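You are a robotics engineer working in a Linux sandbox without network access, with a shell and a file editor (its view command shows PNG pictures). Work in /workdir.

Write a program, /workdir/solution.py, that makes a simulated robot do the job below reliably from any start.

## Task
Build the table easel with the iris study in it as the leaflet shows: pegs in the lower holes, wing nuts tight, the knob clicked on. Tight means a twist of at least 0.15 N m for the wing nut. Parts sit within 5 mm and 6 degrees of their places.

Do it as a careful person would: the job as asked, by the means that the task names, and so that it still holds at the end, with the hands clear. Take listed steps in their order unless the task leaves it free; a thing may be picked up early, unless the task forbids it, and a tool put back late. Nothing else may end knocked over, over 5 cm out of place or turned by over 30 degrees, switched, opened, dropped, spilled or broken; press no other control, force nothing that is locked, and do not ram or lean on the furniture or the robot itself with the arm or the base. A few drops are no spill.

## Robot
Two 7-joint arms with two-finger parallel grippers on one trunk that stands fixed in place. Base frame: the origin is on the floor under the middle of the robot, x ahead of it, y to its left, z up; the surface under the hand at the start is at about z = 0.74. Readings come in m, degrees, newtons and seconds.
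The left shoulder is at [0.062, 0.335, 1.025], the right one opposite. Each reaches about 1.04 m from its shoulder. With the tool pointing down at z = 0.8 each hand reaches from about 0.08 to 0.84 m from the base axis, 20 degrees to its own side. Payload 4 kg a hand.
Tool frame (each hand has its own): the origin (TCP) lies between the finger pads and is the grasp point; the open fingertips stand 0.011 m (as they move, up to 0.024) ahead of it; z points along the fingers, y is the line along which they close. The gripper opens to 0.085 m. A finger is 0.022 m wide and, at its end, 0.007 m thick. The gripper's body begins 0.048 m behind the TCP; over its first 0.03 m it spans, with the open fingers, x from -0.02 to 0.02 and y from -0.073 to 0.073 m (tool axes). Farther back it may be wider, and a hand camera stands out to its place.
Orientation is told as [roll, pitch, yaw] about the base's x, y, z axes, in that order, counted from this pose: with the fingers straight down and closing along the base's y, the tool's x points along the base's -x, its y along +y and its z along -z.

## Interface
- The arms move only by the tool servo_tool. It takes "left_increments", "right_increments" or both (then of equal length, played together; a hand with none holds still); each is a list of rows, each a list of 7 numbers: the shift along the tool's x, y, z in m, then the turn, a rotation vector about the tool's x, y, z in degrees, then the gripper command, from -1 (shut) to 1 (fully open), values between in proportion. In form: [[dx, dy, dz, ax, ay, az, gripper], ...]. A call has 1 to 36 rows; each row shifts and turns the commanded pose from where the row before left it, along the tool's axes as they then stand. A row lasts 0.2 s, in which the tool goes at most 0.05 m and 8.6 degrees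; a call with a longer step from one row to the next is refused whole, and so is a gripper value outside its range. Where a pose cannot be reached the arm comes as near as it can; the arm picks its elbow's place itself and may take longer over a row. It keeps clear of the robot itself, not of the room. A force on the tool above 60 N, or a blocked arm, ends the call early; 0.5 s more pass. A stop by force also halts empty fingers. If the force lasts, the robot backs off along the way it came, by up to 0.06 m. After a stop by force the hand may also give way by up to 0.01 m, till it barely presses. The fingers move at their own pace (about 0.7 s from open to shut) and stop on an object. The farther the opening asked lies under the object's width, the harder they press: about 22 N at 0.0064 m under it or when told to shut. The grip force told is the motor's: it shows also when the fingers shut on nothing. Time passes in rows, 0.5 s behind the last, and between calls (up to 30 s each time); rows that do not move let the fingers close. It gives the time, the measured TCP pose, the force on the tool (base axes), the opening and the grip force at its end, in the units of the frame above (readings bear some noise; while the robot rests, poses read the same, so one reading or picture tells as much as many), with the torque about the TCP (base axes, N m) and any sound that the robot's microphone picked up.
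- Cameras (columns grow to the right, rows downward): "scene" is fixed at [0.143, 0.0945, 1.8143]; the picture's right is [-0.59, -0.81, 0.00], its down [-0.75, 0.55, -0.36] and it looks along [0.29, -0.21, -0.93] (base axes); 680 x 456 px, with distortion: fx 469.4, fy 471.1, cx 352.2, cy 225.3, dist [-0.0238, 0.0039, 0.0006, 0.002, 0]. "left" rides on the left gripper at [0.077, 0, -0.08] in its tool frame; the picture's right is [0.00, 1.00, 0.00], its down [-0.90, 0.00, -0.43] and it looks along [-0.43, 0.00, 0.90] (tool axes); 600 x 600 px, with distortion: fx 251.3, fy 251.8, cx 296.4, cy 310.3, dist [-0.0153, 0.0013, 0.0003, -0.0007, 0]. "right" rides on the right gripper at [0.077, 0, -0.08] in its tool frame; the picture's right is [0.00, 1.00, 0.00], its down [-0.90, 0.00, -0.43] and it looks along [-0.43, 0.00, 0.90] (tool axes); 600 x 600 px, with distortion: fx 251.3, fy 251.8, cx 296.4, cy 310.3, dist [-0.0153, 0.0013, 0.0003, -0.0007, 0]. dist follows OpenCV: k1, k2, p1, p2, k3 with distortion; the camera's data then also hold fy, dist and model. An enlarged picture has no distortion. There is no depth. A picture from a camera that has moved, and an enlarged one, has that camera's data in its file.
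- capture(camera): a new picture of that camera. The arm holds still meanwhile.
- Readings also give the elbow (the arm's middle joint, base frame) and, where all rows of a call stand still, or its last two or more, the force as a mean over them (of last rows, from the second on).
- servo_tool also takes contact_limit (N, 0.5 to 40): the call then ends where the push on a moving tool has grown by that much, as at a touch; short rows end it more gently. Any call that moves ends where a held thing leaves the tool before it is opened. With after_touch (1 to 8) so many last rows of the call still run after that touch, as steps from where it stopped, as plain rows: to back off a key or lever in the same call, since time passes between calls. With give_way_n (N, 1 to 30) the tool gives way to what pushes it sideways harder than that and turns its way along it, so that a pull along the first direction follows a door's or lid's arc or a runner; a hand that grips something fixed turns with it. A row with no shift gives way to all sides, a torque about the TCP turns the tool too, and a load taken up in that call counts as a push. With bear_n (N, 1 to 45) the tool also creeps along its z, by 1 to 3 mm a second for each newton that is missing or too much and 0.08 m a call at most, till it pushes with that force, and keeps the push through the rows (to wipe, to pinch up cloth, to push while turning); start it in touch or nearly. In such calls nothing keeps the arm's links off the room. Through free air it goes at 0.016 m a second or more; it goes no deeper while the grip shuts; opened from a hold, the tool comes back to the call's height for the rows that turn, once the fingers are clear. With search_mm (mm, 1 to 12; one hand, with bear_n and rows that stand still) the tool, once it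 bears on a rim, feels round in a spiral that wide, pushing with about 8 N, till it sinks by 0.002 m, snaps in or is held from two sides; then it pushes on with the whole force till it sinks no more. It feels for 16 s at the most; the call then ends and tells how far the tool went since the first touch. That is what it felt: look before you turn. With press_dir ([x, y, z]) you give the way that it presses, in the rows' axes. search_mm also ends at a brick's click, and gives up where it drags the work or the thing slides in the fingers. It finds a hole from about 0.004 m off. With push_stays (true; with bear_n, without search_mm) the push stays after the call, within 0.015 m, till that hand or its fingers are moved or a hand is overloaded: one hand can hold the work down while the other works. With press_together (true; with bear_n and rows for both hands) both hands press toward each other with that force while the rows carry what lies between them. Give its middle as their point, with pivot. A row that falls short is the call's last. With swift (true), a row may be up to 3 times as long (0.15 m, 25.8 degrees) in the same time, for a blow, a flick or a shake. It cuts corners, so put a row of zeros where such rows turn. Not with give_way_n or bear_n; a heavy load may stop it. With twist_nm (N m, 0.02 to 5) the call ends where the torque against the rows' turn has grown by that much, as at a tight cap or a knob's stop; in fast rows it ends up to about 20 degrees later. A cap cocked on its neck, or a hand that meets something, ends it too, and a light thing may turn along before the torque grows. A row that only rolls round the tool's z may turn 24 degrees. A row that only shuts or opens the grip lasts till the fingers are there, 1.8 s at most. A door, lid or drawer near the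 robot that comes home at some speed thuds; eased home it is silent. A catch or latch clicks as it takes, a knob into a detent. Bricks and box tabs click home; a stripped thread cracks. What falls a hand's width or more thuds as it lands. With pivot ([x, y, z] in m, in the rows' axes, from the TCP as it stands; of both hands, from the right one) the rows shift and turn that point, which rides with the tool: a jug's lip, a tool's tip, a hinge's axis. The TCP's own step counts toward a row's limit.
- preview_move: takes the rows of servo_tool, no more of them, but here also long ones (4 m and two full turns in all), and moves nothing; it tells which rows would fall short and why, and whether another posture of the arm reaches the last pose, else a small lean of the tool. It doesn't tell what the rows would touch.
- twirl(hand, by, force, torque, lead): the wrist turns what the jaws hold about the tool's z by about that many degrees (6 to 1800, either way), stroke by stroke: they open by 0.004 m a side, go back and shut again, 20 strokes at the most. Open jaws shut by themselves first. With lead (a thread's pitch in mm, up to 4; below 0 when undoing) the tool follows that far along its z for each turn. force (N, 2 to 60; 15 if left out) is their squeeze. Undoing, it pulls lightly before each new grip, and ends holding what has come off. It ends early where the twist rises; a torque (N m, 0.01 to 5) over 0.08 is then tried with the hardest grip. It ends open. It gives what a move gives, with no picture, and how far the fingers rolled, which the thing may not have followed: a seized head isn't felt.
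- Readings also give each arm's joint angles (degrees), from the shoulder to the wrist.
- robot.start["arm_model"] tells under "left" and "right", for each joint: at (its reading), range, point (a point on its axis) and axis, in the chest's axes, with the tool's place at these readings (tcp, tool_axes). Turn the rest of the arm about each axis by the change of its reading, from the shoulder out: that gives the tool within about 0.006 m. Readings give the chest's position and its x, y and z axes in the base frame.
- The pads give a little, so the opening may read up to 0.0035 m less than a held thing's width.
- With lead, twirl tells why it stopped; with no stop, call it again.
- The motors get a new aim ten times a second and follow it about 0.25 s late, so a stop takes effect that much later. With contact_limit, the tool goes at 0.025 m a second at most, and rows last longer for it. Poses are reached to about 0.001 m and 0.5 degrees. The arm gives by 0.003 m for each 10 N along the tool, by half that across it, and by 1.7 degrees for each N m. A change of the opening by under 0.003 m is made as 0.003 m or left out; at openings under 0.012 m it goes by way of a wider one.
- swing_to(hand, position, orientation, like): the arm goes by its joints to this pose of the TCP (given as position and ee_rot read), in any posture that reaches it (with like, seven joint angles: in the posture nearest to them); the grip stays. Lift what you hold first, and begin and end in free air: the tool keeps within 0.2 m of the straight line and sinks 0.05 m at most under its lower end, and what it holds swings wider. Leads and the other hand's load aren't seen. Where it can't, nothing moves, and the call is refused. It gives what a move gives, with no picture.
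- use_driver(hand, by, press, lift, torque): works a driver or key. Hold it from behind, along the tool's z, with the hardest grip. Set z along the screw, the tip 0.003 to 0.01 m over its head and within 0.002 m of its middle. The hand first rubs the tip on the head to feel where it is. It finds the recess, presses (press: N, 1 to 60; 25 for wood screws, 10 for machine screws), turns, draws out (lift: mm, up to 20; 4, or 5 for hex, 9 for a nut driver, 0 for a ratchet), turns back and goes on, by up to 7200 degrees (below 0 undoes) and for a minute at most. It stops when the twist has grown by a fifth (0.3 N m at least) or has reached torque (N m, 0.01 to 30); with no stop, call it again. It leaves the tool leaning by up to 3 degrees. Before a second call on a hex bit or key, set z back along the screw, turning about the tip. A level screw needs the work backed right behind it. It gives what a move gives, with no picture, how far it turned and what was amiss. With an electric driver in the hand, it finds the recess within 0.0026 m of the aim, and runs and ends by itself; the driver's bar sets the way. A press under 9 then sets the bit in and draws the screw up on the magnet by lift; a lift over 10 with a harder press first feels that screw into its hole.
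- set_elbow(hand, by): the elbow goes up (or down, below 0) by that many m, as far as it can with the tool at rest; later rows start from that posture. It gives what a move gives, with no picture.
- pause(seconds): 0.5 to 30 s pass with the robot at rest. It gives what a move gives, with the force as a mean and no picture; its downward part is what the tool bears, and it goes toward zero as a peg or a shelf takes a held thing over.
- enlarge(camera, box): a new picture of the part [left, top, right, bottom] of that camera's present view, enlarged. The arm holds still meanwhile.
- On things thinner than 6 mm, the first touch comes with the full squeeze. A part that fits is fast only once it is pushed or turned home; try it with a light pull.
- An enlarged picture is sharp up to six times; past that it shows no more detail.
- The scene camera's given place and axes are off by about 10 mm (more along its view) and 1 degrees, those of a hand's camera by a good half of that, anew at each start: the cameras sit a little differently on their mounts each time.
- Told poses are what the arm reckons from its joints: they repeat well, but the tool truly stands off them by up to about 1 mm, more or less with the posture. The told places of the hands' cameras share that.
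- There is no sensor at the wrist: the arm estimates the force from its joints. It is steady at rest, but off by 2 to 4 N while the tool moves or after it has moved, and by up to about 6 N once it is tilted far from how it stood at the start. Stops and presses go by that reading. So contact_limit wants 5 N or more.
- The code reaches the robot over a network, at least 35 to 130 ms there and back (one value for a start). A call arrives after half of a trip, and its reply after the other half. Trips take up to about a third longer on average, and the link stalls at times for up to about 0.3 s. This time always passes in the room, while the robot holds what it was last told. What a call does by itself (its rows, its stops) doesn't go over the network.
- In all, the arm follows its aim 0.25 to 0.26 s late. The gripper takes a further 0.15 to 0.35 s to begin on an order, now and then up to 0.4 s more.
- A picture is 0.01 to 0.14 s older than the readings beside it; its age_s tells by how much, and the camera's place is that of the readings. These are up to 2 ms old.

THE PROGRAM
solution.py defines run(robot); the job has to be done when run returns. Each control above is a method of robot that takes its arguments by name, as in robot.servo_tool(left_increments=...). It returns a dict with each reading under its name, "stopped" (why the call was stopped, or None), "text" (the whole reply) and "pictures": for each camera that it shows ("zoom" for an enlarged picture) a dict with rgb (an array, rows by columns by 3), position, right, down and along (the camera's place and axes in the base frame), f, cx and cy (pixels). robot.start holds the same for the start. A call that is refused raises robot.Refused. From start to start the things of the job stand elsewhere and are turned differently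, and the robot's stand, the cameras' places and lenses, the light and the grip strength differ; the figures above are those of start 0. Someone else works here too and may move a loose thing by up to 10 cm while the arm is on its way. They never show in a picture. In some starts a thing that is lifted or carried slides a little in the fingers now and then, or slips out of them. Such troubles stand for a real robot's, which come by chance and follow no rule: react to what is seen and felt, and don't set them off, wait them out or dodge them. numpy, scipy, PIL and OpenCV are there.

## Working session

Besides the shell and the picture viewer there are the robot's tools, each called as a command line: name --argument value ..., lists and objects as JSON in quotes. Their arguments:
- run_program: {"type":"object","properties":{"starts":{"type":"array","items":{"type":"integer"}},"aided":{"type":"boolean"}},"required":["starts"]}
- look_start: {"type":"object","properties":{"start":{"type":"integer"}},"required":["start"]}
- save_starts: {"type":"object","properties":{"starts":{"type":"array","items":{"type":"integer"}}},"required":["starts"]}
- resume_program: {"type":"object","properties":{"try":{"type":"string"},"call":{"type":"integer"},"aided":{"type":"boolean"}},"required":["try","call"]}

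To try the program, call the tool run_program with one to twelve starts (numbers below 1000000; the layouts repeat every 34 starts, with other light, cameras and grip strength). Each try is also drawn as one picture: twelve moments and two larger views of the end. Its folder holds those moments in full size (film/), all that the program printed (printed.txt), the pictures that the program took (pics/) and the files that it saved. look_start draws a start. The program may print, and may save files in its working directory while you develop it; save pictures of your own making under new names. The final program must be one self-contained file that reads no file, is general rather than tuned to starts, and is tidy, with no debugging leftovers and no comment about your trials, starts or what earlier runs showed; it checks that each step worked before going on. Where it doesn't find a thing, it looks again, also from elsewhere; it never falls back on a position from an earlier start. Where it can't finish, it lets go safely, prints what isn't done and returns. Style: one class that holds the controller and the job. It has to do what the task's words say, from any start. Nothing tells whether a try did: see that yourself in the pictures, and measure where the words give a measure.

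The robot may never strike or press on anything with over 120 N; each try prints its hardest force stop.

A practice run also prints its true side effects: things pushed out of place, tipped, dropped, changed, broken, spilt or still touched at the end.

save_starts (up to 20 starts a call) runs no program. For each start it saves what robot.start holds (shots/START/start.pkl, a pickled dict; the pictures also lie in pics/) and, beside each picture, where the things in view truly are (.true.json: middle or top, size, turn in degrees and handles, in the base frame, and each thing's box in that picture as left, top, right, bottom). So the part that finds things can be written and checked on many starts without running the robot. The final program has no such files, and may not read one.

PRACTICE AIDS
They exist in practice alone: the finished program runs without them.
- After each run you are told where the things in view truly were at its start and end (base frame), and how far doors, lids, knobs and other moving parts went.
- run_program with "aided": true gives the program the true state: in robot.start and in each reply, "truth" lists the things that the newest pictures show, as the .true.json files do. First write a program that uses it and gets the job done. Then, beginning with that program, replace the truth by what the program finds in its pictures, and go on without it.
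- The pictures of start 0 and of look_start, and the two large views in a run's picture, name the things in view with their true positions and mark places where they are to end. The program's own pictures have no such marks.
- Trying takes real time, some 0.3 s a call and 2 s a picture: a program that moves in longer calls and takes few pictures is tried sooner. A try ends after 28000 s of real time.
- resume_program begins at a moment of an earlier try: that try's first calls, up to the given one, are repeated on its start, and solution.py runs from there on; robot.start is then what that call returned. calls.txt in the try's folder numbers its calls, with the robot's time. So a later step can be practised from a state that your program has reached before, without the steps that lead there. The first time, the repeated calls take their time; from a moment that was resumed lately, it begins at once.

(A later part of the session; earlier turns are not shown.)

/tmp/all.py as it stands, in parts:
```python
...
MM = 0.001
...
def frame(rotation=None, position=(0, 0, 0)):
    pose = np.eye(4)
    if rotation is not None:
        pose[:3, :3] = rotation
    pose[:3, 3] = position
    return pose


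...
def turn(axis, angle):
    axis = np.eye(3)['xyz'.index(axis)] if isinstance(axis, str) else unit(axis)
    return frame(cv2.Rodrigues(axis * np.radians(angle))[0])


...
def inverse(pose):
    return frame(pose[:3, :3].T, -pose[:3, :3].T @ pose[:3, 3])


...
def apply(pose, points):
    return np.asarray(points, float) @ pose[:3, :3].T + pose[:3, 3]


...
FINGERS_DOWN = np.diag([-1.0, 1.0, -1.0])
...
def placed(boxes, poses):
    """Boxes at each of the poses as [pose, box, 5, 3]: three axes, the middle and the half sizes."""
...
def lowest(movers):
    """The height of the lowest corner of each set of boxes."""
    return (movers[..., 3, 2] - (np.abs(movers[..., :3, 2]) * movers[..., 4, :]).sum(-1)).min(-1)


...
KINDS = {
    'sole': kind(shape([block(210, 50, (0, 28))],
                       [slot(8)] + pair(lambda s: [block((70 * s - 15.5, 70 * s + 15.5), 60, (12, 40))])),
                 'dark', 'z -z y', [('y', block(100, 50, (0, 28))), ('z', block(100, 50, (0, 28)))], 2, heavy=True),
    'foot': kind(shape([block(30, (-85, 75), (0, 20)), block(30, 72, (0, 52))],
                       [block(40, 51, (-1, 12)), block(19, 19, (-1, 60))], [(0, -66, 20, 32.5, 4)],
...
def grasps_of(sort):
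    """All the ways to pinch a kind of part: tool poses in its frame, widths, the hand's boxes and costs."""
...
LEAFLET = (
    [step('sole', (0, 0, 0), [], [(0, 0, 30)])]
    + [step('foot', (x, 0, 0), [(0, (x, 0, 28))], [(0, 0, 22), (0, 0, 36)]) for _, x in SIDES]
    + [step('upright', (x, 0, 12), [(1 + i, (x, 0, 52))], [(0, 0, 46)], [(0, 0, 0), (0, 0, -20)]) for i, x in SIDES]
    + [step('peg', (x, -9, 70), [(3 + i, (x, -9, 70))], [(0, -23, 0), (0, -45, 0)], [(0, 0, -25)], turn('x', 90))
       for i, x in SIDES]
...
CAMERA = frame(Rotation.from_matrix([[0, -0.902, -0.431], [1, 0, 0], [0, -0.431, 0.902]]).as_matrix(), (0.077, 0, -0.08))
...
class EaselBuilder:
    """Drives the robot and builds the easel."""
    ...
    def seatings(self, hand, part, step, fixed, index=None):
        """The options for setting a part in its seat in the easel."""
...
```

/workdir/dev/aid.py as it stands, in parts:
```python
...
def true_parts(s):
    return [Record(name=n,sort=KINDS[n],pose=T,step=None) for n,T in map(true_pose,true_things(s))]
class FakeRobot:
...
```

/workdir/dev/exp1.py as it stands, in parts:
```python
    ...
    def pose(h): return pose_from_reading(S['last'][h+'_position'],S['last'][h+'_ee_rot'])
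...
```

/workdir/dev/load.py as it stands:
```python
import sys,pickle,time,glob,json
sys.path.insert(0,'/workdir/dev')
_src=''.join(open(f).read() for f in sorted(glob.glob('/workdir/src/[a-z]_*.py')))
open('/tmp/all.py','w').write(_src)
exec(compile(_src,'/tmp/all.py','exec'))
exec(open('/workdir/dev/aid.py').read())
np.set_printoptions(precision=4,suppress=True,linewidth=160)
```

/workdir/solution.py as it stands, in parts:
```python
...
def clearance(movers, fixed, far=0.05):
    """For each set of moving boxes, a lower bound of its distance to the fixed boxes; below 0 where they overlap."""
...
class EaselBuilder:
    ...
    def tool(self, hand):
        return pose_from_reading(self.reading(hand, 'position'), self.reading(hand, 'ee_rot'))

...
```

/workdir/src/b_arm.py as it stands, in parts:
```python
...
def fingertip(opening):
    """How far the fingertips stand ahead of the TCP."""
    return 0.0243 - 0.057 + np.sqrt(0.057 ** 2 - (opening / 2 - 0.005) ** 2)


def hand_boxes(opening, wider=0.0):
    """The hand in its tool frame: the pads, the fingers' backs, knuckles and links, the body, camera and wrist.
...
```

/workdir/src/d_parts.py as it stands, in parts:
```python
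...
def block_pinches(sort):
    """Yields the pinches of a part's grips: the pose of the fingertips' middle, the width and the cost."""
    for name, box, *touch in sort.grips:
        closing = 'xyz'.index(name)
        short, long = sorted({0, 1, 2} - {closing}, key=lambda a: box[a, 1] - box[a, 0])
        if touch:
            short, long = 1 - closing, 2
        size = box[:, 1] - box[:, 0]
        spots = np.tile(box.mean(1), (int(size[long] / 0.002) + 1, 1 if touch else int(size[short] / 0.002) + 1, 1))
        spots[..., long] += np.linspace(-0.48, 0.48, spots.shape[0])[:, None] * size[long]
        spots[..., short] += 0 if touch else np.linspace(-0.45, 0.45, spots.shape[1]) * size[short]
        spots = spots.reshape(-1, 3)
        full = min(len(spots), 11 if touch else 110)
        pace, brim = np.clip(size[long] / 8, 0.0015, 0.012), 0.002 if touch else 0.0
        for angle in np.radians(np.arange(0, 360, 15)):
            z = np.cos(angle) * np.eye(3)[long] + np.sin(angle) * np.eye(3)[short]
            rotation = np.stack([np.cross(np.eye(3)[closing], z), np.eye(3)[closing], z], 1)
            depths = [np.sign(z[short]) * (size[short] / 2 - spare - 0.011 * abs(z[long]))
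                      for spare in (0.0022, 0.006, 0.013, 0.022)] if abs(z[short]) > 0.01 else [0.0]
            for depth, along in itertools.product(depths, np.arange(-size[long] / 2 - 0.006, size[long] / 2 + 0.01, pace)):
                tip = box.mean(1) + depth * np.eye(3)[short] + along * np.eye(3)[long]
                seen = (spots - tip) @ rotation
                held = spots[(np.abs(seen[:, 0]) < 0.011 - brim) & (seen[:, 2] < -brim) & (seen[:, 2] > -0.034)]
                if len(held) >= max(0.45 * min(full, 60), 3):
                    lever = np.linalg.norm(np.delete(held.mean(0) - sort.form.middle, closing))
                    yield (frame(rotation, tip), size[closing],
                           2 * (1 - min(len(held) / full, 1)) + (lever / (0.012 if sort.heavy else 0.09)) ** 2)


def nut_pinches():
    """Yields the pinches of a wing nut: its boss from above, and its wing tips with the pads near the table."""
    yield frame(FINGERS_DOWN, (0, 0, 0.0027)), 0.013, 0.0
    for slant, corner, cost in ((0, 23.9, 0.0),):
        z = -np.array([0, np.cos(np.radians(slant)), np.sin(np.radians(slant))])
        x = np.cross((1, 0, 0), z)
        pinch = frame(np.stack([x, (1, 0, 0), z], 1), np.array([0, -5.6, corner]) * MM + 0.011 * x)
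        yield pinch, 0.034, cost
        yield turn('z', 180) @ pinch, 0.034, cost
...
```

```bash
cd /workdir; for r in 034 035 036 037; do echo "=== $r"; awk '/^def run\(robot\)/{f=1} f' runs/${r}_start0/solution.py | awk '/^def body/{g=1} g' | cut -c1-240;  cut -c1-230 runs/${r}_start0/printed.txt | tail -28; done
```

```text
=== 034
def body(s):
    m=s.m; h=m.hand
    s.push(m,extra=.012); s.truth('mast')
    s.seated(12,m); s.truth('mast'); s.after(h,12)
    m=s.fetch(13); s.save(m); h=m.hand
    s.insert(m,tries=2,extra=.003)
    s.measure(h,m.step); s.picture(h); s.truth('study');s.save(m)
resumed keys ['stopped', 'text', 'time', 'chest position', 'chest axes', 'taken', 'truth', 'pictures', 'arm_model']
[688] pushed pos [ 486.2 -108.9  971.1] F [-2.6  0.4 -0.8] T [-0.23 -0.32  0.28] open 10.0 21.6 ['stopped in row 3 (left hand): touch; ']
[688]   left [-2.88  0.34 -3.6 ]
[688]   true {'name': 'easel mast', 'centre': [0.486, -0.125, 0.877], 'yaw': -90.0, 'tilt': 0, 'foot_top_z': [0.748, 1.005]}
[690]   true {'name': 'easel mast', 'centre': [0.486, -0.124, 0.876], 'yaw': -90.0, 'tilt': 0, 'foot_top_z': [0.748, 1.005]}
[690] after mast [ 2.22  0.69 -3.46] [   1.11    0.01 -179.91] (29, 0.8620689655172413)
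[690] study left seat 1.25 0.01 [-38.29   0.   153.31] (0.642,0.015,0.899) tilt 15 dir -99 camup 0.3 | (0.464,-0.088,0.975) tilt 15 dir -89 camup 0.3
[693] look study [-1.53  1.86  0.28  6.56] 147 1.0
[698] grip pos [640.1  16.6 899.7] F [ 1.  -0.6 -0.4] T [0.15 0.1  0.1 ] open 12.0 22.1 []
[700] lifted pos [640.   16.2 969.8] F [-0.5 -0.1 -2.8] T [ 0.04 -0.11 -0.17] open 12.0 22.0 []
[707] measure study [ 0.02  0.28 -0.07 -0.48  7.96 -0.51 -0.78 -0.67  0.67  0.4   1.   -3.67] [('stu', 140, 0.96), ('led', 90, 0.98), ('tro', 525, 0.88), ('mas', 91, 0.52)] cpu 0.28
[707]    mates [[-3.59, -2.01, -18.03]]
[709] saved 438
[709] measure study [ 0.01 -0.01 -0.06  0.01 -1.03 -0.02 -0.1   0.24 -0.06  0.52 -0.02 -0.08] [('stu', 140, 0.95), ('led', 91, 0.92), ('tro', 525, 0.89), ('mas', 96, 0.57)] cpu 0.28
[709]    mates [[-0.3, 0.01, -16.94]]
[709]   off [ 0.23 -0.62 16.96] d [0. 0.]
[715] pushed pos [463.5 -86.5 976. ] F [ 0.   0.5 -0.1] T [-0.03  0.    0.09] open 12.0 21.6 ['stopped in row 5 (left hand): touch; ']
[715]   left [-0.09 -0.12] 0.17 [-0.49  0.39 -0.5   0.39]
[715] measure study [-0.03 -0.    0.13  0.07  2.88 -0.36  0.06 -0.37  0.1   0.42  0.09  0.46] [('stu', 141, 0.96), ('led', 87, 0.95), ('tro', 544, 0.9), ('mas', 35, 0.74)] cpu 0.28
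[715]    mates [[-0.01, -0.7, 0.02]]
[715]   true {'name': 'iris study', 'centre': [0.465, -0.124, 0.895], 'yaw': -90.0, 'tilt': 1, 'foot_top_z': [0.822, 0.969]}
[715] saved 446
=== 035
def body(s):
    m=s.m; h=m.hand
    s.seated(13,m); s.truth('study'); s.after(h,13)
    m=s.fetch(14); s.save(m); h=m.hand
    s.insert(m,tries=3,extra=.003)
    s.measure(h,m.step); s.seated(14,m); s.truth('study','clamp'); s.after(h,14)
    m=s.fetch(15); s.save(m); h=m.hand
    s.insert(m,tries=1,extra=.003)
    s.measure(h,m.step); s.picture(h); s.truth('knob');s.save(m)
Traceback (most recent call last):
  File "solution.py", line 1462, in run
    s=Lab(robot); s.restore((34,446)); s.dumping=False
  File "solution.py", line 1279, in __init__
    else: super().__init__(robot)
          ~~~~~~~~~~~~~~~~^^^^^^^
  File "solution.py", line 745, in __init__
    hand.lens = make_view(robot.start['pictures'][hand.name], hand.name)
                          ~~~~~~~~~~~~~~~~~~~~~~~^^^^^^^^^^^
KeyError: 'left'
=== 036
def body(s):
    m=s.m; h=m.hand
    s.seated(13,m); s.truth('study'); s.after(h,13)
    m=s.fetch(14); s.save(m); h=m.hand
    s.insert(m,tries=3,extra=.003)
    s.measure(h,m.step); s.seated(14,m); s.truth('study','clamp'); s.after(h,14)
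    m=s.fetch(15); s.save(m); h=m.hand
    s.insert(m,tries=1,extra=.003)
    s.measure(h,m.step); s.picture(h); s.truth('knob');s.save(m)
[740]    mates [[-0.16, 0.18, -46.54]]
[741] saved 461
[741] measure clamp [-0.02 -0.01  0.04  0.24  0.24  0.65  0.05 -0.02  0.28  0.06 -0.14 -0.3 ] [('cla', 346, 0.75), ('foo', 40, 0.97), ('rai', 53, 0.79), ('mas', 23, 0.96), ('tro', 146, 0.98), ('stu', 51, 1.0)] cpu 0.24
[741]    mates [[-0.37, -0.01, -46.35]]
[741]   off [ 0.31 -0.03 46.36] d [0. 0.]
[748] pushed pos [ 474.9 -131.8  987.3] F [-0.3 -1.3  3.7] T [ 0.06 -0.04  0.15] open 47.2 21.9 []
[748]   left [-0.27  0.52] -1.41 [-0.41  0.66  0.49  0.56]
[748] measure clamp [ 0.01 -0.02  0.03 -0.02  0.64 -0.01 -0.04 -0.17 -0.2  -0.1   0.09  0.3 ] [('cla', 152, 0.82), ('foo', 21, 0.95), ('upr', 8, 0.88), ('rai', 43, 0.93), ('mas', 71, 0.49), ('tro', 32, 0.81), ('stu', 31, 1.0)] cpu
[748]    mates [[0.27, -0.5, 1.55]]
[752]   true {'name': 'iris study', 'centre': [0.465, -0.123, 0.895], 'yaw': -89.0, 'tilt': 0, 'foot_top_z': [0.821, 0.968]}
[752]   true {'name': 'picture clamp', 'centre': [0.475, -0.123, 0.972], 'yaw': -90.0, 'tilt': 5, 'foot_top_z': [0.961, 0.983]}
[752] after clamp [-0.98  0.91 -0.74] [-0.2  -0.68 -0.39] (57, 0.7894736842105263)
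[752] knob right seat 0.85 0.02 [ 0.   -0.   26.11] (0.560,0.020,0.767) tilt 0 dir 130 camup 0.0 | (0.485,-0.125,1.022) tilt 0 dir -64 camup -0.0
[755] look knob [-0.97  0.47  0.04  9.98] 101 0.64
[760] grip pos [559.   20.2 767.5] F [-0.4 -0.5 -0.1] T [ 0.06 -0.02 -0.02] open 22.0 21.4 []
[761] lifted pos [558.5  20.  837.1] F [-1.5  0.   0.1] T [-0.02 -0.2   0.02] open 22.0 21.9 []
[765] measure knob [  0.89  -0.52  -1.24   2.19 -10.82  -0.11   0.61   0.36   0.03   0.44  -1.2   -2.66] [('kno', 87, 0.66), ('foo', 63, 0.97), ('rai', 48, 0.29), ('mas', 41, 0.83), ('tro', 23, 1.0), ('stu', 14, 1.0), ('cla', 181,
[765]    mates [[-0.46, 1.37, -16.32]]
[766] saved 480
[766] measure knob [ 0.05  0.01  0.03 -0.25 -3.94  0.07  0.06 -0.03 -0.13  0.31 -0.3   0.16] [('kno', 87, 0.61), ('foo', 63, 0.95), ('rai', 47, 0.38), ('mas', 37, 0.81), ('tro', 19, 0.95), ('stu', 14, 0.93), ('cla', 176, 0.62)] cp
[766]    mates [[-0.29, -0.16, -14.92]]
[766]   off [ 0.12  0.36 14.64] d [0. 0.]
[773] pushed pos [ 486.6 -125.2 1024.4] F [-1.9 -0.2  0. ] T [ 0.07 -0.3   0.09] open 22.0 21.5 ['stopped in row 5 (right hand): touch; ']
[773]   left [-0.5  0.3] 2.15 [-0.09  0.61  0.01  0.41]
[774] measure knob [ 0.07 -0.03 -0.   -0.61 -4.84 -0.22  0.02 -0.   -0.02  0.22 -0.29  1.31] [('kno', 84, 0.58), ('foo', 61, 0.97), ('upr', 8, 0.38), ('rai', 50, 0.7), ('mas', 28, 0.82), ('tro', 19, 1.0), ('stu', 23, 0.65), ('cla'
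[774]    mates [[-0.44, 0.55, -7.04]]
[774]   true {'name': 'mast knob', 'centre': [0.486, -0.124, 1.01], 'yaw': -91.0, 'tilt': 0, 'foot_top_z': [1.002, 1.018]}
[774] saved 489
=== 037
def body(s):
    m=s.m; h=m.hand
    for i in range(12):
        st=s.follow(h,[moved(h.aim,-.0015*UP)]*3); s.state(h,'step'); print([k for k in s.reply if not k.startswith(('left','right','chest'))]); s.truth('knob')
        if s.reading(h,'force')[2]>28: break
    s.go(h,moved(h.aim,.006*UP)); s.state(h,'back')
    s.seated(15,m); s.truth('knob','clamp','mast')
[781] step pos [ 486.4 -125.4 1024.5] F [-0.5 -0.5  6.2] T [-0.03 -0.01  0.17] open 22.0 21.7 []
['stopped', 'text', 'time', 'truth', 'pictures']
[781]   true {'name': 'mast knob', 'centre': [0.486, -0.123, 1.005], 'yaw': -91.0, 'tilt': 0, 'foot_top_z': [0.997, 1.013]}
[782] step pos [ 486.8 -125.5 1024.8] F [-0.2 -0.6  7.8] T [-0.05  0.04  0.15] open 22.0 22.3 []
['stopped', 'text', 'time', 'truth', 'pictures']
[782]   true {'name': 'mast knob', 'centre': [0.487, -0.123, 1.005], 'yaw': -91.0, 'tilt': 0, 'foot_top_z': [0.997, 1.013]}
[784] step pos [ 486.6 -125.2 1024.7] F [ 0.2 -1.6 10.3] T [0.12 0.06 0.14] open 22.0 21.4 []
['stopped', 'text', 'time', 'truth', 'pictures']
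[784]   true {'name': 'mast knob', 'centre': [0.487, -0.123, 1.005], 'yaw': -91.0, 'tilt': 0, 'foot_top_z': [0.997, 1.013]}
[785] step pos [ 486.9 -125.5 1024.4] F [ 0.6 -0.2 12.8] T [0.02 0.16 0.15] open 22.0 21.4 []
['stopped', 'text', 'time', 'truth', 'pictures']
[785]   true {'name': 'mast knob', 'centre': [0.487, -0.123, 1.005], 'yaw': -91.0, 'tilt': 0, 'foot_top_z': [0.997, 1.013]}
[786] step pos [ 487.3 -124.9 1022.7] F [-0.1 -2.1 13.3] T [0.22 0.06 0.17] open 22.0 21.4 []
['stopped', 'text', 'time', 'truth', 'pictures']
[786]   true {'name': 'mast knob', 'centre': [0.487, -0.123, 1.005], 'yaw': -91.0, 'tilt': 0, 'foot_top_z': [0.997, 1.013]}
[788] step pos [ 486.8 -124.7 1021.4] F [-0.9 -1.4 12.7] T [ 0.17 -0.08  0.19] open 22.0 21.5 []
['stopped', 'text', 'time', 'truth', 'pictures']
[788]   true {'name': 'mast knob', 'centre': [0.487, -0.123, 1.005], 'yaw': -91.0, 'tilt': 0, 'foot_top_z': [0.997, 1.013]}
[789] step pos [ 487.2 -125.5 1020.3] F [-0.8 -0.7 14.4] T [ 0.11 -0.03  0.18] open 22.0 22.0 []
['stopped', 'text', 'time', 'truth', 'pictures']
[789]   true {'name': 'mast knob', 'centre': [0.487, -0.123, 1.005], 'yaw': -91.0, 'tilt': 0, 'foot_top_z': [0.997, 1.013]}
[790] step pos [ 486.8 -125.2 1017.7] F [-1.8  0.4  9.6] T [-0.12 -0.25  0.17] open 22.0 21.6 []
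['stopped', 'text', 'time', 'truth', 'pictures']
[790]   true {'name': 'mast knob', 'centre': [0.487, -0.123, 1.005], 'yaw': -92.0, 'tilt': 0, 'foot_top_z': [0.997, 1.013]}
[791] back pos [ 486.  -125.6 1018.1] F [-0.4 -0.7  2. ] T [ 0.08 -0.08  0.15] open 22.0 22.0 []
[795]   true {'name': 'easel mast', 'centre': [0.486, -0.124, 0.877], 'yaw': -89.0, 'tilt': 0, 'foot_top_z': [0.748, 1.005]}
[795]   true {'name': 'picture clamp', 'centre': [0.475, -0.124, 0.972], 'yaw': -89.0, 'tilt': 5, 'foot_top_z': [0.961, 0.983]}
[795]   true {'name': 'mast knob', 'centre': [0.486, -0.124, 1.005], 'yaw': -92.0, 'tilt': 0, 'foot_top_z': [0.997, 1.013]}
```

```bash
cd /workdir; cat > /tmp/g.py <<'E'
exec(open('/workdir/dev/load.py').read())
s=EaselBuilder(FakeRobot(0)); s.parts=true_parts(0); s.site=s.parts[0].pose
print(s.site)
fixed=np.concatenate(list(s.fixtures.values()))
st=LEAFLET[5]; p=Record(sort=KINDS['peg']); g=grasps_of(p.sort)
for n in range(6):
    o=s.seatings(s.hands[1],p,st,fixed); print(n,len(o.index))
    fixed=np.concatenate([fixed,placed(KINDS[LEAFLET[n].name].form.hull,s.site@LEAFLET[n].seat)[0]])
tools=g.tool
seen = apply(inverse(CAMERA), np.einsum('nji,nj->ni', tools[:, :3, :3], st.sights[0] - tools[:, :3, 3]))
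print(((seen[:, 1] < 0.58 * seen[:, 2]) & (seen[:, 1] > -seen[:, 2])).sum())
print(st)
E
python3 /tmp/g.py; grep -h "peg" runs/0[12]*_start0/printed.txt | cut -c1-250 | head -30
```

```text
[[ 0.     1.     0.     0.485]
 [-1.     0.     0.    -0.125]
 [ 0.     0.     1.     0.74 ]
 [ 0.     0.     0.     1.   ]]
0 1632
1 1632
2 1152
3 1152
4 0
5 0
684
namespace(name='peg', seat=array([[ 1.   ,  0.   ,  0.   , -0.07 ],
       [ 0.   ,  0.   , -1.   , -0.009],
       [ 0.   ,  1.   ,  0.   ,  0.07 ],
       [ 0.   ,  0.   ,  0.   ,  1.   ]]), leads=array([[ 0.   , -0.023,  0.   ],
       [ 0.   , -0.045,  0.   ]]), mates=[(3, array([-0.07 , -0.009,  0.07 ]))], sights=array([[ 0.   ,  0.   , -0.025]]))
[265] peg left seat 2.18 0.01 [ 0.   21.49 21.66] (0.311,-0.153,0.768) tilt 15 dir -2 camup -0.3 | (0.454,-0.044,0.841) tilt 33 dir -62 camup -0.2
[267] look peg [ 0.18  0.96  0.15 13.  ] 104 0.88
[278] measure peg [  0.24  -0.31  -0.56   1.48  -5.94   0.56   0.04   0.52  -0.03  -3.2   -0.12   0.04  -3.87 -13.    -9.52] err [0.25 0.15 0.4  6.5  6.16 3.37 0.05 0.12 0.1  0.76] [('peg', 65, 0.71), ('sole', 112, 0.95), ('foot', 78, 0.87), ('foot',
[281] measure peg [ 0.71 -0.39 -0.18  2.    1.42  1.26 -0.01  0.16  0.14  0.2   0.06  0.04 -7.89  1.    0.79] err [0.23 0.15 0.37 6.52 6.03 3.31 0.05 0.12 0.1  0.76] [('peg', 63, 0.75), ('sole', 122, 0.93), ('foot', 83, 0.9), ('upright', 79, 0.9), ('
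[288] measure peg [-0.3   0.48  0.18 -1.82 -0.07  0.68  0.   -0.14 -0.24  0.7  -0.16  0.04 -0.65 -0.32 -3.99] err [ 0.87  0.15  0.86  6.7  18.04  6.72  0.05  0.11  0.11  0.7 ] [('peg', 34, 0.62), ('sole', 156, 0.97), ('foot', 122, 0.66), ('upright', 
[292] after peg [-0.83 -0.19  0.74] [-0.9   0.24 29.91] (16, 0.6875)
[292] peg right seat 3.07 0.01 [ 0.   23.26 13.  ] (0.276,-0.077,0.770) tilt 0 dir -19 camup 0.0 | (0.463,-0.215,0.822) tilt 60 dir 90 camup 0.0
[303] look peg [-1.02 -0.99  0.01  7.45] 113 0.89
[320] measure peg [ -1.01   0.29  -0.11  -1.32  -9.14   3.28   0.36  -1.03  -0.32  -2.33  -0.04   0.14 -17.59  -4.62   3.16] err [0.18 0.17 0.36 6.64 8.3  3.75 0.09 0.05 0.08 0.56] [('peg', 78, 0.76), ('sole', 133, 0.92), ('foot', 48, 0.65), ('uprigh
[321] measure peg [-0.01  0.01 -0.16 -0.04  5.76  0.74 -0.01 -0.23  0.02 -0.23  0.01  0.08 -4.88  3.19  4.95] err [0.23 0.17 0.38 6.64 7.91 4.07 0.09 0.05 0.08 0.54] [('peg', 73, 0.71), ('sole', 131, 0.94), ('foot', 40, 0.97), ('upright', 72, 0.72), 
[329] measure peg [-0.27 -0.08  0.31  0.37  0.51 -0.06 -0.05  0.98  0.    8.38 -0.15  0.11 24.43  0.51 -2.74] err [0.27 0.17 0.4  6.65 8.28 4.19 0.08 0.05 0.06 0.58] [('peg', 68, 0.72), ('sole', 129, 0.91), ('foot', 41, 0.98), ('upright', 75, 0.77), 
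[334] measure peg [ 0.19  0.17  0.02 -0.77 -3.76 -0.23 -0.12 -0.17 -0.07  0.59  0.04  0.06 -2.23 -9.24  6.42] err [ 1.08  0.23  1.19  6.67 31.37  6.97  0.09  0.08  0.07  0.76] [('peg', 11, 0.82), ('sole', 160, 0.81), ('foot', 62, 0.76), ('upright', 4
[337] after peg [-0.5  -0.42 -0.29] [ -0.89   0.81 -60.2 ] (9, 1.0)
[360] measure trough [-0.12  0.07 -0.5   2.04 -4.06 -1.23 -0.88  0.07  0.4   6.39  0.14  0.32 -3.83 -0.54 -0.3  -3.63] err [0.08 0.1  0.12 5.67 2.2  0.97 0.07 0.12 0.17 1.26] [('trough', 406, 0.96), ('sole', 156, 0.78), ('foot', 24, 0.96), ('upright'
[361] measure trough [ 0.37 -0.34 -0.25  2.35  0.48 -0.77 -0.16  0.05 -0.1   1.91  0.21  0.14 -5.88  0.4  -0.18 -0.  ] err [0.08 0.1  0.11 5.69 2.13 0.96 0.07 0.11 0.14 1.19] [('trough', 405, 0.96), ('sole', 159, 0.91), ('foot', 25, 0.8), ('upright',
[369] measure trough [ 0.23  0.25  0.12  0.56 -3.69  1.18 -0.36 -0.03 -0.02 -2.71  0.07  0.15 -0.52 -0.27 -0.54  0.32] err [0.09 0.1  0.13 5.9  2.55 1.11 0.07 0.13 0.14 1.33] [('trough', 370, 0.94), ('sole', 133, 0.89), ('foot', 33, 0.58), ('upright'
[393] measure ledge [-0.11 -0.4   0.5   6.13 -6.38 -4.98  0.03 -0.64  0.   -9.72  0.01 -0.    0.09  1.98 -0.36  0.    0.    0.    0.    0.  ] err [0.12 0.08 0.16 4.86 4.42 1.87 0.27 0.39 0.4  5.6 ] [('ledge', 252, 0.88), ('sole', 43, 0.3), ('foot', 6
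[400] measure ledge [ 0.13 -0.07 -0.22  1.14  6.68  0.89  0.43  0.17  0.17 -0.29 -0.26 -0.43] [('led', 150, 0.83), ('sol', 49, 0.76), ('foo', 51, 0.75), ('upr', 58, 0.95), ('foo', 34, 0.71), ('upr', 14, 1.0), ('peg', 8, 0.75), ('tro', 77, 1.0)] cpu 0
[405] measure ledge [-0.01  0.    0.16  0.65 -1.61 -0.02 -0.55  0.48  0.19  0.2  -0.37  0.74] [('led', 240, 0.88), ('sol', 67, 0.81), ('foo', 53, 0.72), ('upr', 102, 0.96), ('foo', 20, 0.9), ('peg', 14, 1.0), ('tro', 33, 0.88)] cpu 0.12
[397] measure ledge [-0.07 -0.09 -0.12  0.72  5.07  0.64  2.13  0.41 -0.1  -0.46 -0.57  6.6 ] [('led', 152, 0.84), ('sol', 72, 0.89), ('foo', 54, 0.78), ('upr', 79, 0.96), ('foo', 32, 0.69), ('upr', 55, 0.93), ('peg', 9, 0.67), ('tro', 98, 0.96)] cpu
```

```bash
cd /workdir; cat >> /tmp/g.py <<'E'
fixed=np.concatenate([placed(KINDS[LEAFLET[n].name].form.hull,s.site@LEAFLET[n].seat)[0] for n in range(5)])
poses=s.site@st.seat@p.sort.alike
for P in poses[:3]:
    b=placed(g.boxes,P@g.tool); c=clearance(b,fixed,.006); print((c>.0008).sum(),c.max())
print(KINDS['upright'].form.hull)
print(np.unique(np.round(g.tool[:,2,3]*1e3))[:40])
E
python3 /tmp/g.py | tail -16; diff <(sed -n '/^KINDS/,/^def step/p' runs/020_start0/solution.py) <(sed -n '/^KINDS/,/^def step/p' src/d_parts.py) | cut -c1-200 | head -60
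```

```text
       [ 0.   ,  0.   , -1.   , -0.009],
       [ 0.   ,  1.   ,  0.   ,  0.07 ],
       [ 0.   ,  0.   ,  0.   ,  1.   ]]), leads=array([[ 0.   , -0.023,  0.   ],
       [ 0.   , -0.045,  0.   ]]), mates=[(3, array([-0.07 , -0.009,  0.07 ]))], sights=array([[ 0.   ,  0.   , -0.025]]))
14 0.006
14 0.006
14 0.006
[[[-0.009  0.009]
  [-0.009  0.009]
  [ 0.     0.178]]

 [[-0.003  0.003]
  [-0.003  0.003]
  [ 0.178  0.201]]]
[-14. -11. -10.  -9.  -8.  -7.  -4.  -2.  -1.   1.   3.   4.   5.   6.   7.   8.   9.  10.  11.  12.  13.  14.  15.  18.  20.  21.  22.  23.  25.  28.  29.
  30.  33.]
3c3
<                        [slot(12)] + pair(lambda s: [block((70 * s - 15.5, 70 * s + 15.5), 60, (12, 40))])),
---
>                        [slot(8)] + pair(lambda s: [block((70 * s - 15.5, 70 * s + 15.5), 60, (12, 40))])),
23c23,25
<     'nut': kind(shape(rods=[(0, 0, 0, 9.15, 6.5)], extra=[block(33.4, 2.5, (1.65, 17.7))],
---
>     'nut': kind(shape(rods=[(0, 0, 0, 9.15, 6.5)],
>                       extra=pair(lambda s: [block(sorted((6.5 * s, 12.8 * s)), 2.5, (3, 12)),
>                                             block(sorted((10.2 * s, 16.9 * s)), 2.5, (9, 17.8))]),
26c28
<                 'brass', 'y z', [('x', block(33.4, 13, (11, 15.1)), 'round'), ('y', block(13, 13, (0, 9.15)), 'round')], 2),
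---
>                 'brass', 'y z', [], 2),
42,46c44,45
< def grasps_of(sort):
<     """All the ways to pinch a kind of part: tool poses in its frame, widths, the hand's boxes and costs."""
<     if sort.grasps is not None:
<         return sort.grasps
<     tools, widths, costs = [], [], []
---
> def block_pinches(sort):
>     """Yields the pinches of a part's grips: the pose of the fingertips' middle, the width and the cost."""
52c51
<         size, width = box[:, 1] - box[:, 0], box[closing, 1] - box[closing, 0]
---
>         size = box[:, 1] - box[:, 0]
58c57
<         pace = np.clip(size[long] / 8, 0.0015, 0.012)
---
>         pace, brim = np.clip(size[long] / 8, 0.0015, 0.012), 0.002 if touch else 0.0
67,76c66,90
<                 held = spots[(np.abs(seen[:, 0]) < 0.011) & (seen[:, 2] < 0) & (seen[:, 2] > -0.034)]
<                 if len(held) < max(0.45 * min(full, 60), 3):
<                     continue
<                 lever = np.linalg.norm(np.delete(held.mean(0) - sort.form.middle, closing))
<                 cost = 2 * (1 - min(len(held) / full, 1)) + (lever / (0.012 if sort.heavy else 0.09)) ** 2
<                 for flip in (0, 180):
<                     tools.append(frame(rotation, tip - z * fingertip(width)) @ turn('z', flip))
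<                     widths.append(width)
<                     costs.append(cost)
<     tools, widths, costs = np.array(tools), np.array(widths), np.array(costs)
---
>                 held = spots[(np.abs(seen[:, 0]) < 0.011 - brim) & (seen[:, 2] < -brim) & (seen[:, 2] > -0.034)]
>                 if len(held) >= max(0.45 * min(full, 60), 3):
>                     lever = np.linalg.norm(np.delete(held.mean(0) - sort.form.middle, closing))
>                     yield (frame(rotation, tip), size[closing],
>                            2 * (1 - min(len(held) / full, 1)) + (lever / (0.012 if sort.heavy else 0.09)) ** 2)
> 
> 
> def nut_pinches():
>     """Yields the pinches of a wing nut: its boss from above, and its wing tips with the pads near the table."""
>     yield frame(FINGERS_DOWN, (0, 0, 0.0027)), 0.013, 0.0
>     for slant, corner, cost in ((0, 23.9, 0.0),):
>         z = -np.array([0, np.cos(np.radians(slant)), np.sin(np.radians(slant))])
>         x = np.cross((1, 0, 0), z)
>         pinch = frame(np.stack([x, (1, 0, 0), z], 1), np.array([0, -5.6, corner]) * MM + 0.011 * x)
>         yield pinch, 0.034, cost
>         yield turn('z', 180) @ pinch, 0.034, cost
> 
```

```bash
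cd /workdir; cat > /tmp/g.py <<'E'
exec(open('/workdir/dev/load.py').read())
g=grasps_of(KINDS['peg'])
for T,c in list(zip(g.tool,g.cost))[::12]:
    tip=apply(T,(0,0,fingertip(.014)))*1e3
    print(np.round(tip,1),round(np.degrees(np.arcsin(T[2,2]))),round(c,2),end=' | ')
print()
print(hand_boxes(.014,.007)*1e3)
E
python3 /tmp/g.py | cut -c1-3500; diff <(sed -n '/^def hand_boxes/,/^def placed/p' runs/020_start0/solution.py) <(sed -n '/^def hand_boxes/,/^def placed/p' src/b_arm.py)
```

```text
[ 0.   0.  22.5] 90 0.01 | [ 0.   0.  24.9] 90 0.01 | [ 0.   0.  27.3] 90 0.01 | [ 0.  0. -6.] -90 0.01 | [ 0.   0.  -3.6] -90 0.01 | [ 0.   0.  20.1] 90 0.21 | [0.  4.8 8.3] 0 0.21 | [ 0.  -4.8  8.3] 0 0.21 | [ 0.   4.8 10.6] 0 0.21 | [ 0.   0.  -1.3] -90 0.21 | [ 0.  -4.8 10.6] 0 0.21 | [ 0.   0.  17.8] 90 0.4 | [0.  4.8 5.9] 0 0.4 | [ 0.  -4.8  5.9] 0 0.4 | [ 0.   4.8 13. ] 0 0.41 | [0.  0.  1.1] -90 0.41 | [ 0.  -4.8 13. ] 0 0.41 | [ 0.   0.  15.4] 90 0.6 | [ 0.   4.8 15.4] 0 0.62 | [0.  0.  3.5] -90 0.62 | [ 0.  -4.8 15.4] 0 0.62 | [ 0.  0. 13.] 90 0.8 | [0.  4.8 3.5] 0 0.8 | [ 0.  -4.8  3.5] 0 0.8 | [0.  0.  5.9] -90 0.82 | [ 0.   0.  10.6] 90 1.0 | [ 0.  -5.8 13. ] 75 1.0 | [0.  4.8 1.1] 0 1.0 | [ 0.   2.  -1.2] -15 1.0 | [ 0.  -5.8 -3.6] -75 1.0 | [ 0.   5.8 -3.6] -75 1.0 | [ 0.  -2.  -1.2] -15 1.0 | [ 0.  -4.8  1.1] 0 1.0 | [ 0.   5.8 13. ] 75 1.0 | [ 0.  -5.8 15.4] 75 1.0 | [0.  2.  1.1] -15 1.0 | [ 0.  -5.8 -1.3] -75 1.0 | [ 0.   5.8 -1.2] -75 1.0 | [ 0.  -2.   1.1] -15 1.0 | [ 0.   5.8 15.4] 75 1.0 | [ 0.  2. 13.] 15 1.01 | [0.  2.  3.5] -15 1.01 | [ 0.  -2.   3.5] -15 1.01 | [ 0. -2. 13.] 15 1.01 | [ 0.   2.  15.4] 15 1.01 | [0.  2.  5.9] -15 1.01 | [ 0.  -2.   5.9] -15 1.01 | [ 0.  -2.  15.4] 15 1.01 | [ 0.   2.  17.8] 15 1.02 | [ 0.  -2.  17.8] 15 1.02 | [ 0.  -5.8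 22.5] 75 1.02 | [ 0.   2.  20.1] 15 1.02 | [ 0.   4.8 17.8] 0 1.02 | [ 0.  -5.8  5.9] -75 1.02 | [0.  0.  8.2] -90 1.02 | [0.  5.8 5.9] -75 1.02 | [ 0.  -4.8 17.8] 0 1.02 | [ 0.  -2.  20.1] 15 1.02 | [ 0.   5.8 22.5] 75 1.02 | 
[[[ -11.       11.    ]
  [ -17.5      -7.    ]
  [ -13.966    24.2649]]

 [[ -11.       11.    ]
  [   7.       17.5   ]
  [ -13.966    24.2649]]

 [[  -8.5       8.5   ]
  [ -24.5     -14.    ]
  [ -13.966    18.2649]]

 [[  -8.5       8.5   ]
  [  14.       24.5   ]
  [ -13.966    18.2649]]

 [[ -20.       20.    ]
  [ -44.5      -8.    ]
  [ -33.966   -13.7351]]

 [[ -20.       20.    ]
  [   8.       44.5   ]
  [ -33.966   -13.7351]]

 [[ -20.       20.    ]
  [ -72.5      -8.    ]
  [ -93.      -39.    ]]

 [[ -20.       20.    ]
  [   8.       72.5   ]
  [ -93.      -39.    ]]

 [[ -23.       23.    ]
  [ -44.       44.    ]
  [-104.      -45.    ]]

 [[ -41.       41.    ]
  [ -41.       41.    ]
  [-255.      -98.    ]]

 [[ -59.      -30.    ]
  [ -20.       20.    ]
  [-126.      -80.    ]]

 [[  60.      105.    ]
  [ -20.       20.    ]
  [-122.      -76.    ]]

 [[  35.       70.    ]
  [  -9.        9.    ]
  [-132.      -98.    ]]

 [[  30.       83.    ]
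  [ -48.       48.    ]
  [-177.     -133.    ]]

 [[ -55.       55.    ]
  [ -55.       55.    ]
  [-365.     -255.    ]]]
```

```bash
cd /workdir; cat > /tmp/g.py <<'E'
exec(open('/workdir/dev/load.py').read())
s=EaselBuilder(FakeRobot(0)); s.parts=true_parts(0); s.site=s.parts[0].pose
st=LEAFLET[5]; p=Record(sort=KINDS['peg']); g=grasps_of(p.sort)
fixed=np.concatenate([placed(KINDS[LEAFLET[n].name].form.hull,s.site@LEAFLET[n].seat)[0] for n in range(5)])
P=s.site@st.seat
b=placed(g.boxes,P@g.tool); c=clearance(b,fixed,.006)
for i in np.argsort(-c)[:60]:
    T=g.tool[i]; W=inverse(s.site)@P@T
    print(np.round(apply(T,(0,0,fingertip(.014)))*1e3,1),'dir',np.round(W[:3,2],2),round(c[i]*1e3,1),round((lowest(b[i:i+1])[0]-.74)*1e3))
E
python3 /tmp/g.py | awk 'NR%2'
```

```text
[0.  0.  8.2] dir [0. 1. 0.] 6.0 11
[0.  0.  5.9] dir [0. 1. 0.] 5.9 -35
[0.  0.  3.5] dir [0. 1. 0.] 3.5 11
[2.9 5.  5.9] dir [-0.13  0.97 -0.22] 3.0 36
[-2.9  5.   5.9] dir [ 0.13  0.97 -0.22] 3.0 0
[0.  5.8 5.9] dir [ 0.    0.97 -0.26] 3.0 46
[0.  0.  1.1] dir [0. 1. 0.] 1.1 11
[0.  0.  8.2] dir [-0.  1. -0.] -0.4 -31
[0.  0.  1.1] dir [-0.  1.  0.] -0.4 -31
[0.  0.  3.5] dir [-0.  1.  0.] -0.4 -31
[0.  0.  8.2] dir [-0.  1. -0.] -0.4 -5
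[0.  0.  3.5] dir [-0.  1.  0.] -0.4 -5
[0.  0.  3.5] dir [-0.  1. -0.] -0.4 -31
[0.  0.  1.1] dir [-0.  1. -0.] -0.4 -31
[0.  0.  5.9] dir [-0.  1. -0.] -0.4 -5
[ 0.   0.  -1.3] dir [-0.  1.  0.] -1.2 -5
[ 0.   0.  -1.3] dir [-0.  1.  0.] -1.2 -31
[ 0.   0.  -1.3] dir [-0.  1. -0.] -1.2 -5
[ 0.  0. 13.] dir [ 0. -1.  0.] -2.0 -35
[ 0.   0.  17.8] dir [ 0. -1.  0.] -2.0 -35
[ 0.   5.8 22.5] dir [ 0.   -0.97 -0.26] -2.0 0
[ 0.   5.8 13. ] dir [ 0.   -0.97 -0.26] -2.0 0
[ 0.   5.8 -1.2] dir [ 0.    0.97 -0.26] -2.0 46
[ 0.   0.  15.4] dir [ 0. -1.  0.] -2.0 11
[ 0.  0. 13.] dir [ 0. -1.  0.] -2.0 11
[ 0.   5.8 22.5] dir [ 0.   -0.97 -0.26] -2.0 46
[ 0.   5.8 13. ] dir [ 0.   -0.97 -0.26] -2.0 46
[ 0.   0.  20.1] dir [ 0. -1.  0.] -2.0 11
[ 0.   0.  -3.6] dir [0. 1. 0.] -2.0 -35
[ 0.   5.8 -3.6] dir [ 0.    0.97 -0.26] -2.0 0
```

```bash
cd /workdir; python3 - <<'E'
import re
p='src/d_parts.py'; s=open(p).read()
old=s[s.index("        full = min(len(spots), 11 if touch else 110)"):s.index("def grasps_of")]
new='''        full = min(len(spots), 11 if touch else 110)
        pace, brim = np.clip(size[long] / 8, 0.0015, 0.012), 0.003 if touch else 1e-9
        for angle in np.radians(np.arange(0, 360, 15)):
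            z = np.cos(angle) * np.eye(3)[long] + np.sin(angle) * np.eye(3)[short]
            rotation = np.stack([np.cross(np.eye(3)[closing], z), np.eye(3)[closing], z], 1)
            depths = [np.sign(z[short]) * (size[short] / 2 - spare - 0.011 * abs(z[long]))
                      for spare in (0.0022, 0.006, 0.013, 0.022)] if abs(z[short]) > 0.01 else [0.0]
            for depth, along in itertools.product(depths, np.arange(-size[long] / 2 - 0.006, size[long] / 2 + 0.01, pace)):
                tip = box.mean(1) + depth * np.eye(3)[short] + along * np.eye(3)[long]
                seen = (spots - tip) @ rotation
                held = np.clip(np.min([0.011 - np.abs(seen[:, 0]), -seen[:, 2], seen[:, 2] + 0.034], 0) / brim, 0, 1)
                if held.sum() >= (3.5 if touch else 0.45 * min(full, 60)):
                    lever = np.linalg.norm(np.delete(held @ spots / held.sum() - sort.form.middle, closing))
                    yield (frame(rotation, tip), size[closing],
                           2 * (1 - min(held.sum() / full, 1)) + (lever / (0.012 if sort.heavy else 0.09)) ** 2)


def nut_pinches():
    """Yields the pinches of a wing nut: its boss from above, and its wing tips from either side."""
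    yield frame(FINGERS_DOWN, (0, 0, 0.0027)), 0.013, 0.0
    for side in (0, 180):
        yield turn('z', side) @ frame([[0, 1, 0], [0, 0, -1], [-1, 0, 0]], (0, -0.0056, 0.0129)), 0.034, 0.0


'''
s=s.replace(old,new); open(p,'w').write(s)
E
cat > /tmp/g.py <<'E'
exec(open('/workdir/dev/load.py').read())
z=-np.array([0,1.,0]); x=np.cross((1,0,0),z); print(frame(np.stack([x,(1,0,0),z],1),np.array([0,-5.6,23.9])*MM+.011*x)); print(list(nut_pinches())[1][0])
s=EaselBuilder(FakeRobot(0)); s.parts=true_parts(0); s.site=s.parts[0].pose
st=LEAFLET[5]; p=Record(sort=KINDS['peg']); g=grasps_of(p.sort)
fixed=np.concatenate([placed(KINDS[LEAFLET[n].name].form.hull,s.site@LEAFLET[n].seat)[0] for n in range(5)])
for h in s.hands:
  o=s.seatings(h,p,st,fixed); c=g.cost[o.index]+o.cost[:,0]; seen=set()
  for k in np.argsort(c):
    T=g.tool[o.index[k]]; W=inverse(s.site)@o.pose[k]@T; key=(tuple(np.round(W[:3,2],2)),round(W[1,3],4),W[1,0]>0)
    if key in seen: continue
    seen.add(key)
    if len(seen)<12: print(h.name,np.round(apply(T,(0,0,fingertip(.014)))*1e3,1),'dir',np.round(W[:3,2],2),'cam',np.round(W[:3,0],1),round(c[k],2),round(g.cost[o.index[k]],2))
for k,v in KINDS.items(): print(k,len(grasps_of(v).cost),end=' ')
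E
python3 /tmp/g.py
```

```text
[[ 0.      1.     -0.      0.    ]
 [ 0.      0.     -1.     -0.0056]
 [-1.      0.     -0.      0.0129]
 [ 0.      0.      0.      1.    ]]
[[ 0.      1.      0.      0.    ]
 [ 0.      0.     -1.     -0.0056]
 [-1.      0.      0.      0.0129]
 [ 0.      0.      0.      1.    ]]
left [ 1.   1.7 13. ] dir [ 0.48  0.26 -0.84] cam [ 0.1 -1.  -0.2] 1.94 1.22
left [ 1.   1.7 13. ] dir [ 0.48  0.26 -0.84] cam [-0.1  1.   0.2] 1.94 1.22
left [ 1.   1.7 13. ] dir [-0.48  0.26 -0.84] cam [-0.1 -1.  -0.2] 2.51 1.22
left [ 5.  -2.9  8.2] dir [ 0.13  0.97 -0.22] cam [-0.5  0.3  0.8] 3.88 1.22
left [ 5.8 -0.   8.2] dir [-0.    0.97 -0.26] cam [-0.   0.3  1. ] 3.88 1.22
left [-5.8  0.   8.3] dir [-0.13  0.97 -0.22] cam [0.5 0.3 0.8] 3.95 1.22
left [ 0.  -5.8  5.9] dir [ 0.13  0.97 -0.22] cam [-0.5  0.3  0.8] 4.0 1.04
left [5.  2.9 5.9] dir [-0.    0.97 -0.26] cam [0.  0.3 1. ] 4.03 1.04
left [ 0.  -5.8  5.9] dir [-0.13  0.97 -0.22] cam [0.5 0.3 0.8] 4.09 1.04
left [0.  0.  5.9] dir [0. 1. 0.] cam [ 0. -0.  1.] 5.17 0.8
left [0.  0.  5.9] dir [ 0.  1. -0.] cam [-0.  0.  1.] 5.17 0.8
right [ 1.7 -1.  13. ] dir [ 0.48  0.26 -0.84] cam [-0.1  1.   0.2] 1.88 1.22
right [ 1.7 -1.  13. ] dir [ 0.48  0.26 -0.84] cam [ 0.1 -1.  -0.2] 1.88 1.22
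right [ 1.  -1.7 13. ] dir [-0.48  0.26 -0.84] cam [-0.1 -1.  -0.2] 2.39 1.22
right [ 0.  -5.8  8.2] dir [ 0.13  0.97 -0.22] cam [-0.5  0.3  0.8] 3.99 1.22
right [2.9 5.  5.9] dir [ 0.13  0.97 -0.22] cam [-0.5  0.3  0.8] 4.11 1.04
right [-2.9 -5.   8.3] dir [ 0.    0.97 -0.26] cam [-0.   0.3  1. ] 4.54 1.22
right [5.  2.9 5.9] dir [-0.    0.97 -0.26] cam [0.  0.3 1. ] 4.68 1.04
right [0.  0.  5.9] dir [ 0.  1. -0.] cam [-0.  0.  1.] 5.25 0.8
right [ 0.  -0.   5.9] dir [0. 1. 0.] cam [ 0. -0.  1.] 5.25 0.8
right [ 0.  -0.   3.5] dir [0. 1. 0.] cam [ 0. -0.  1.] 5.26 0.55
right [0.  0.  3.5] dir [-0.  1. -0.] cam [0. 0. 1.] 5.26 0.55
sole 682 foot 1867 upright 2108 peg 1188 trough 3038 ledge 2700 rail 2160 nut 6 mast 2228 study 665 clamp 3312 knob 3648 
```

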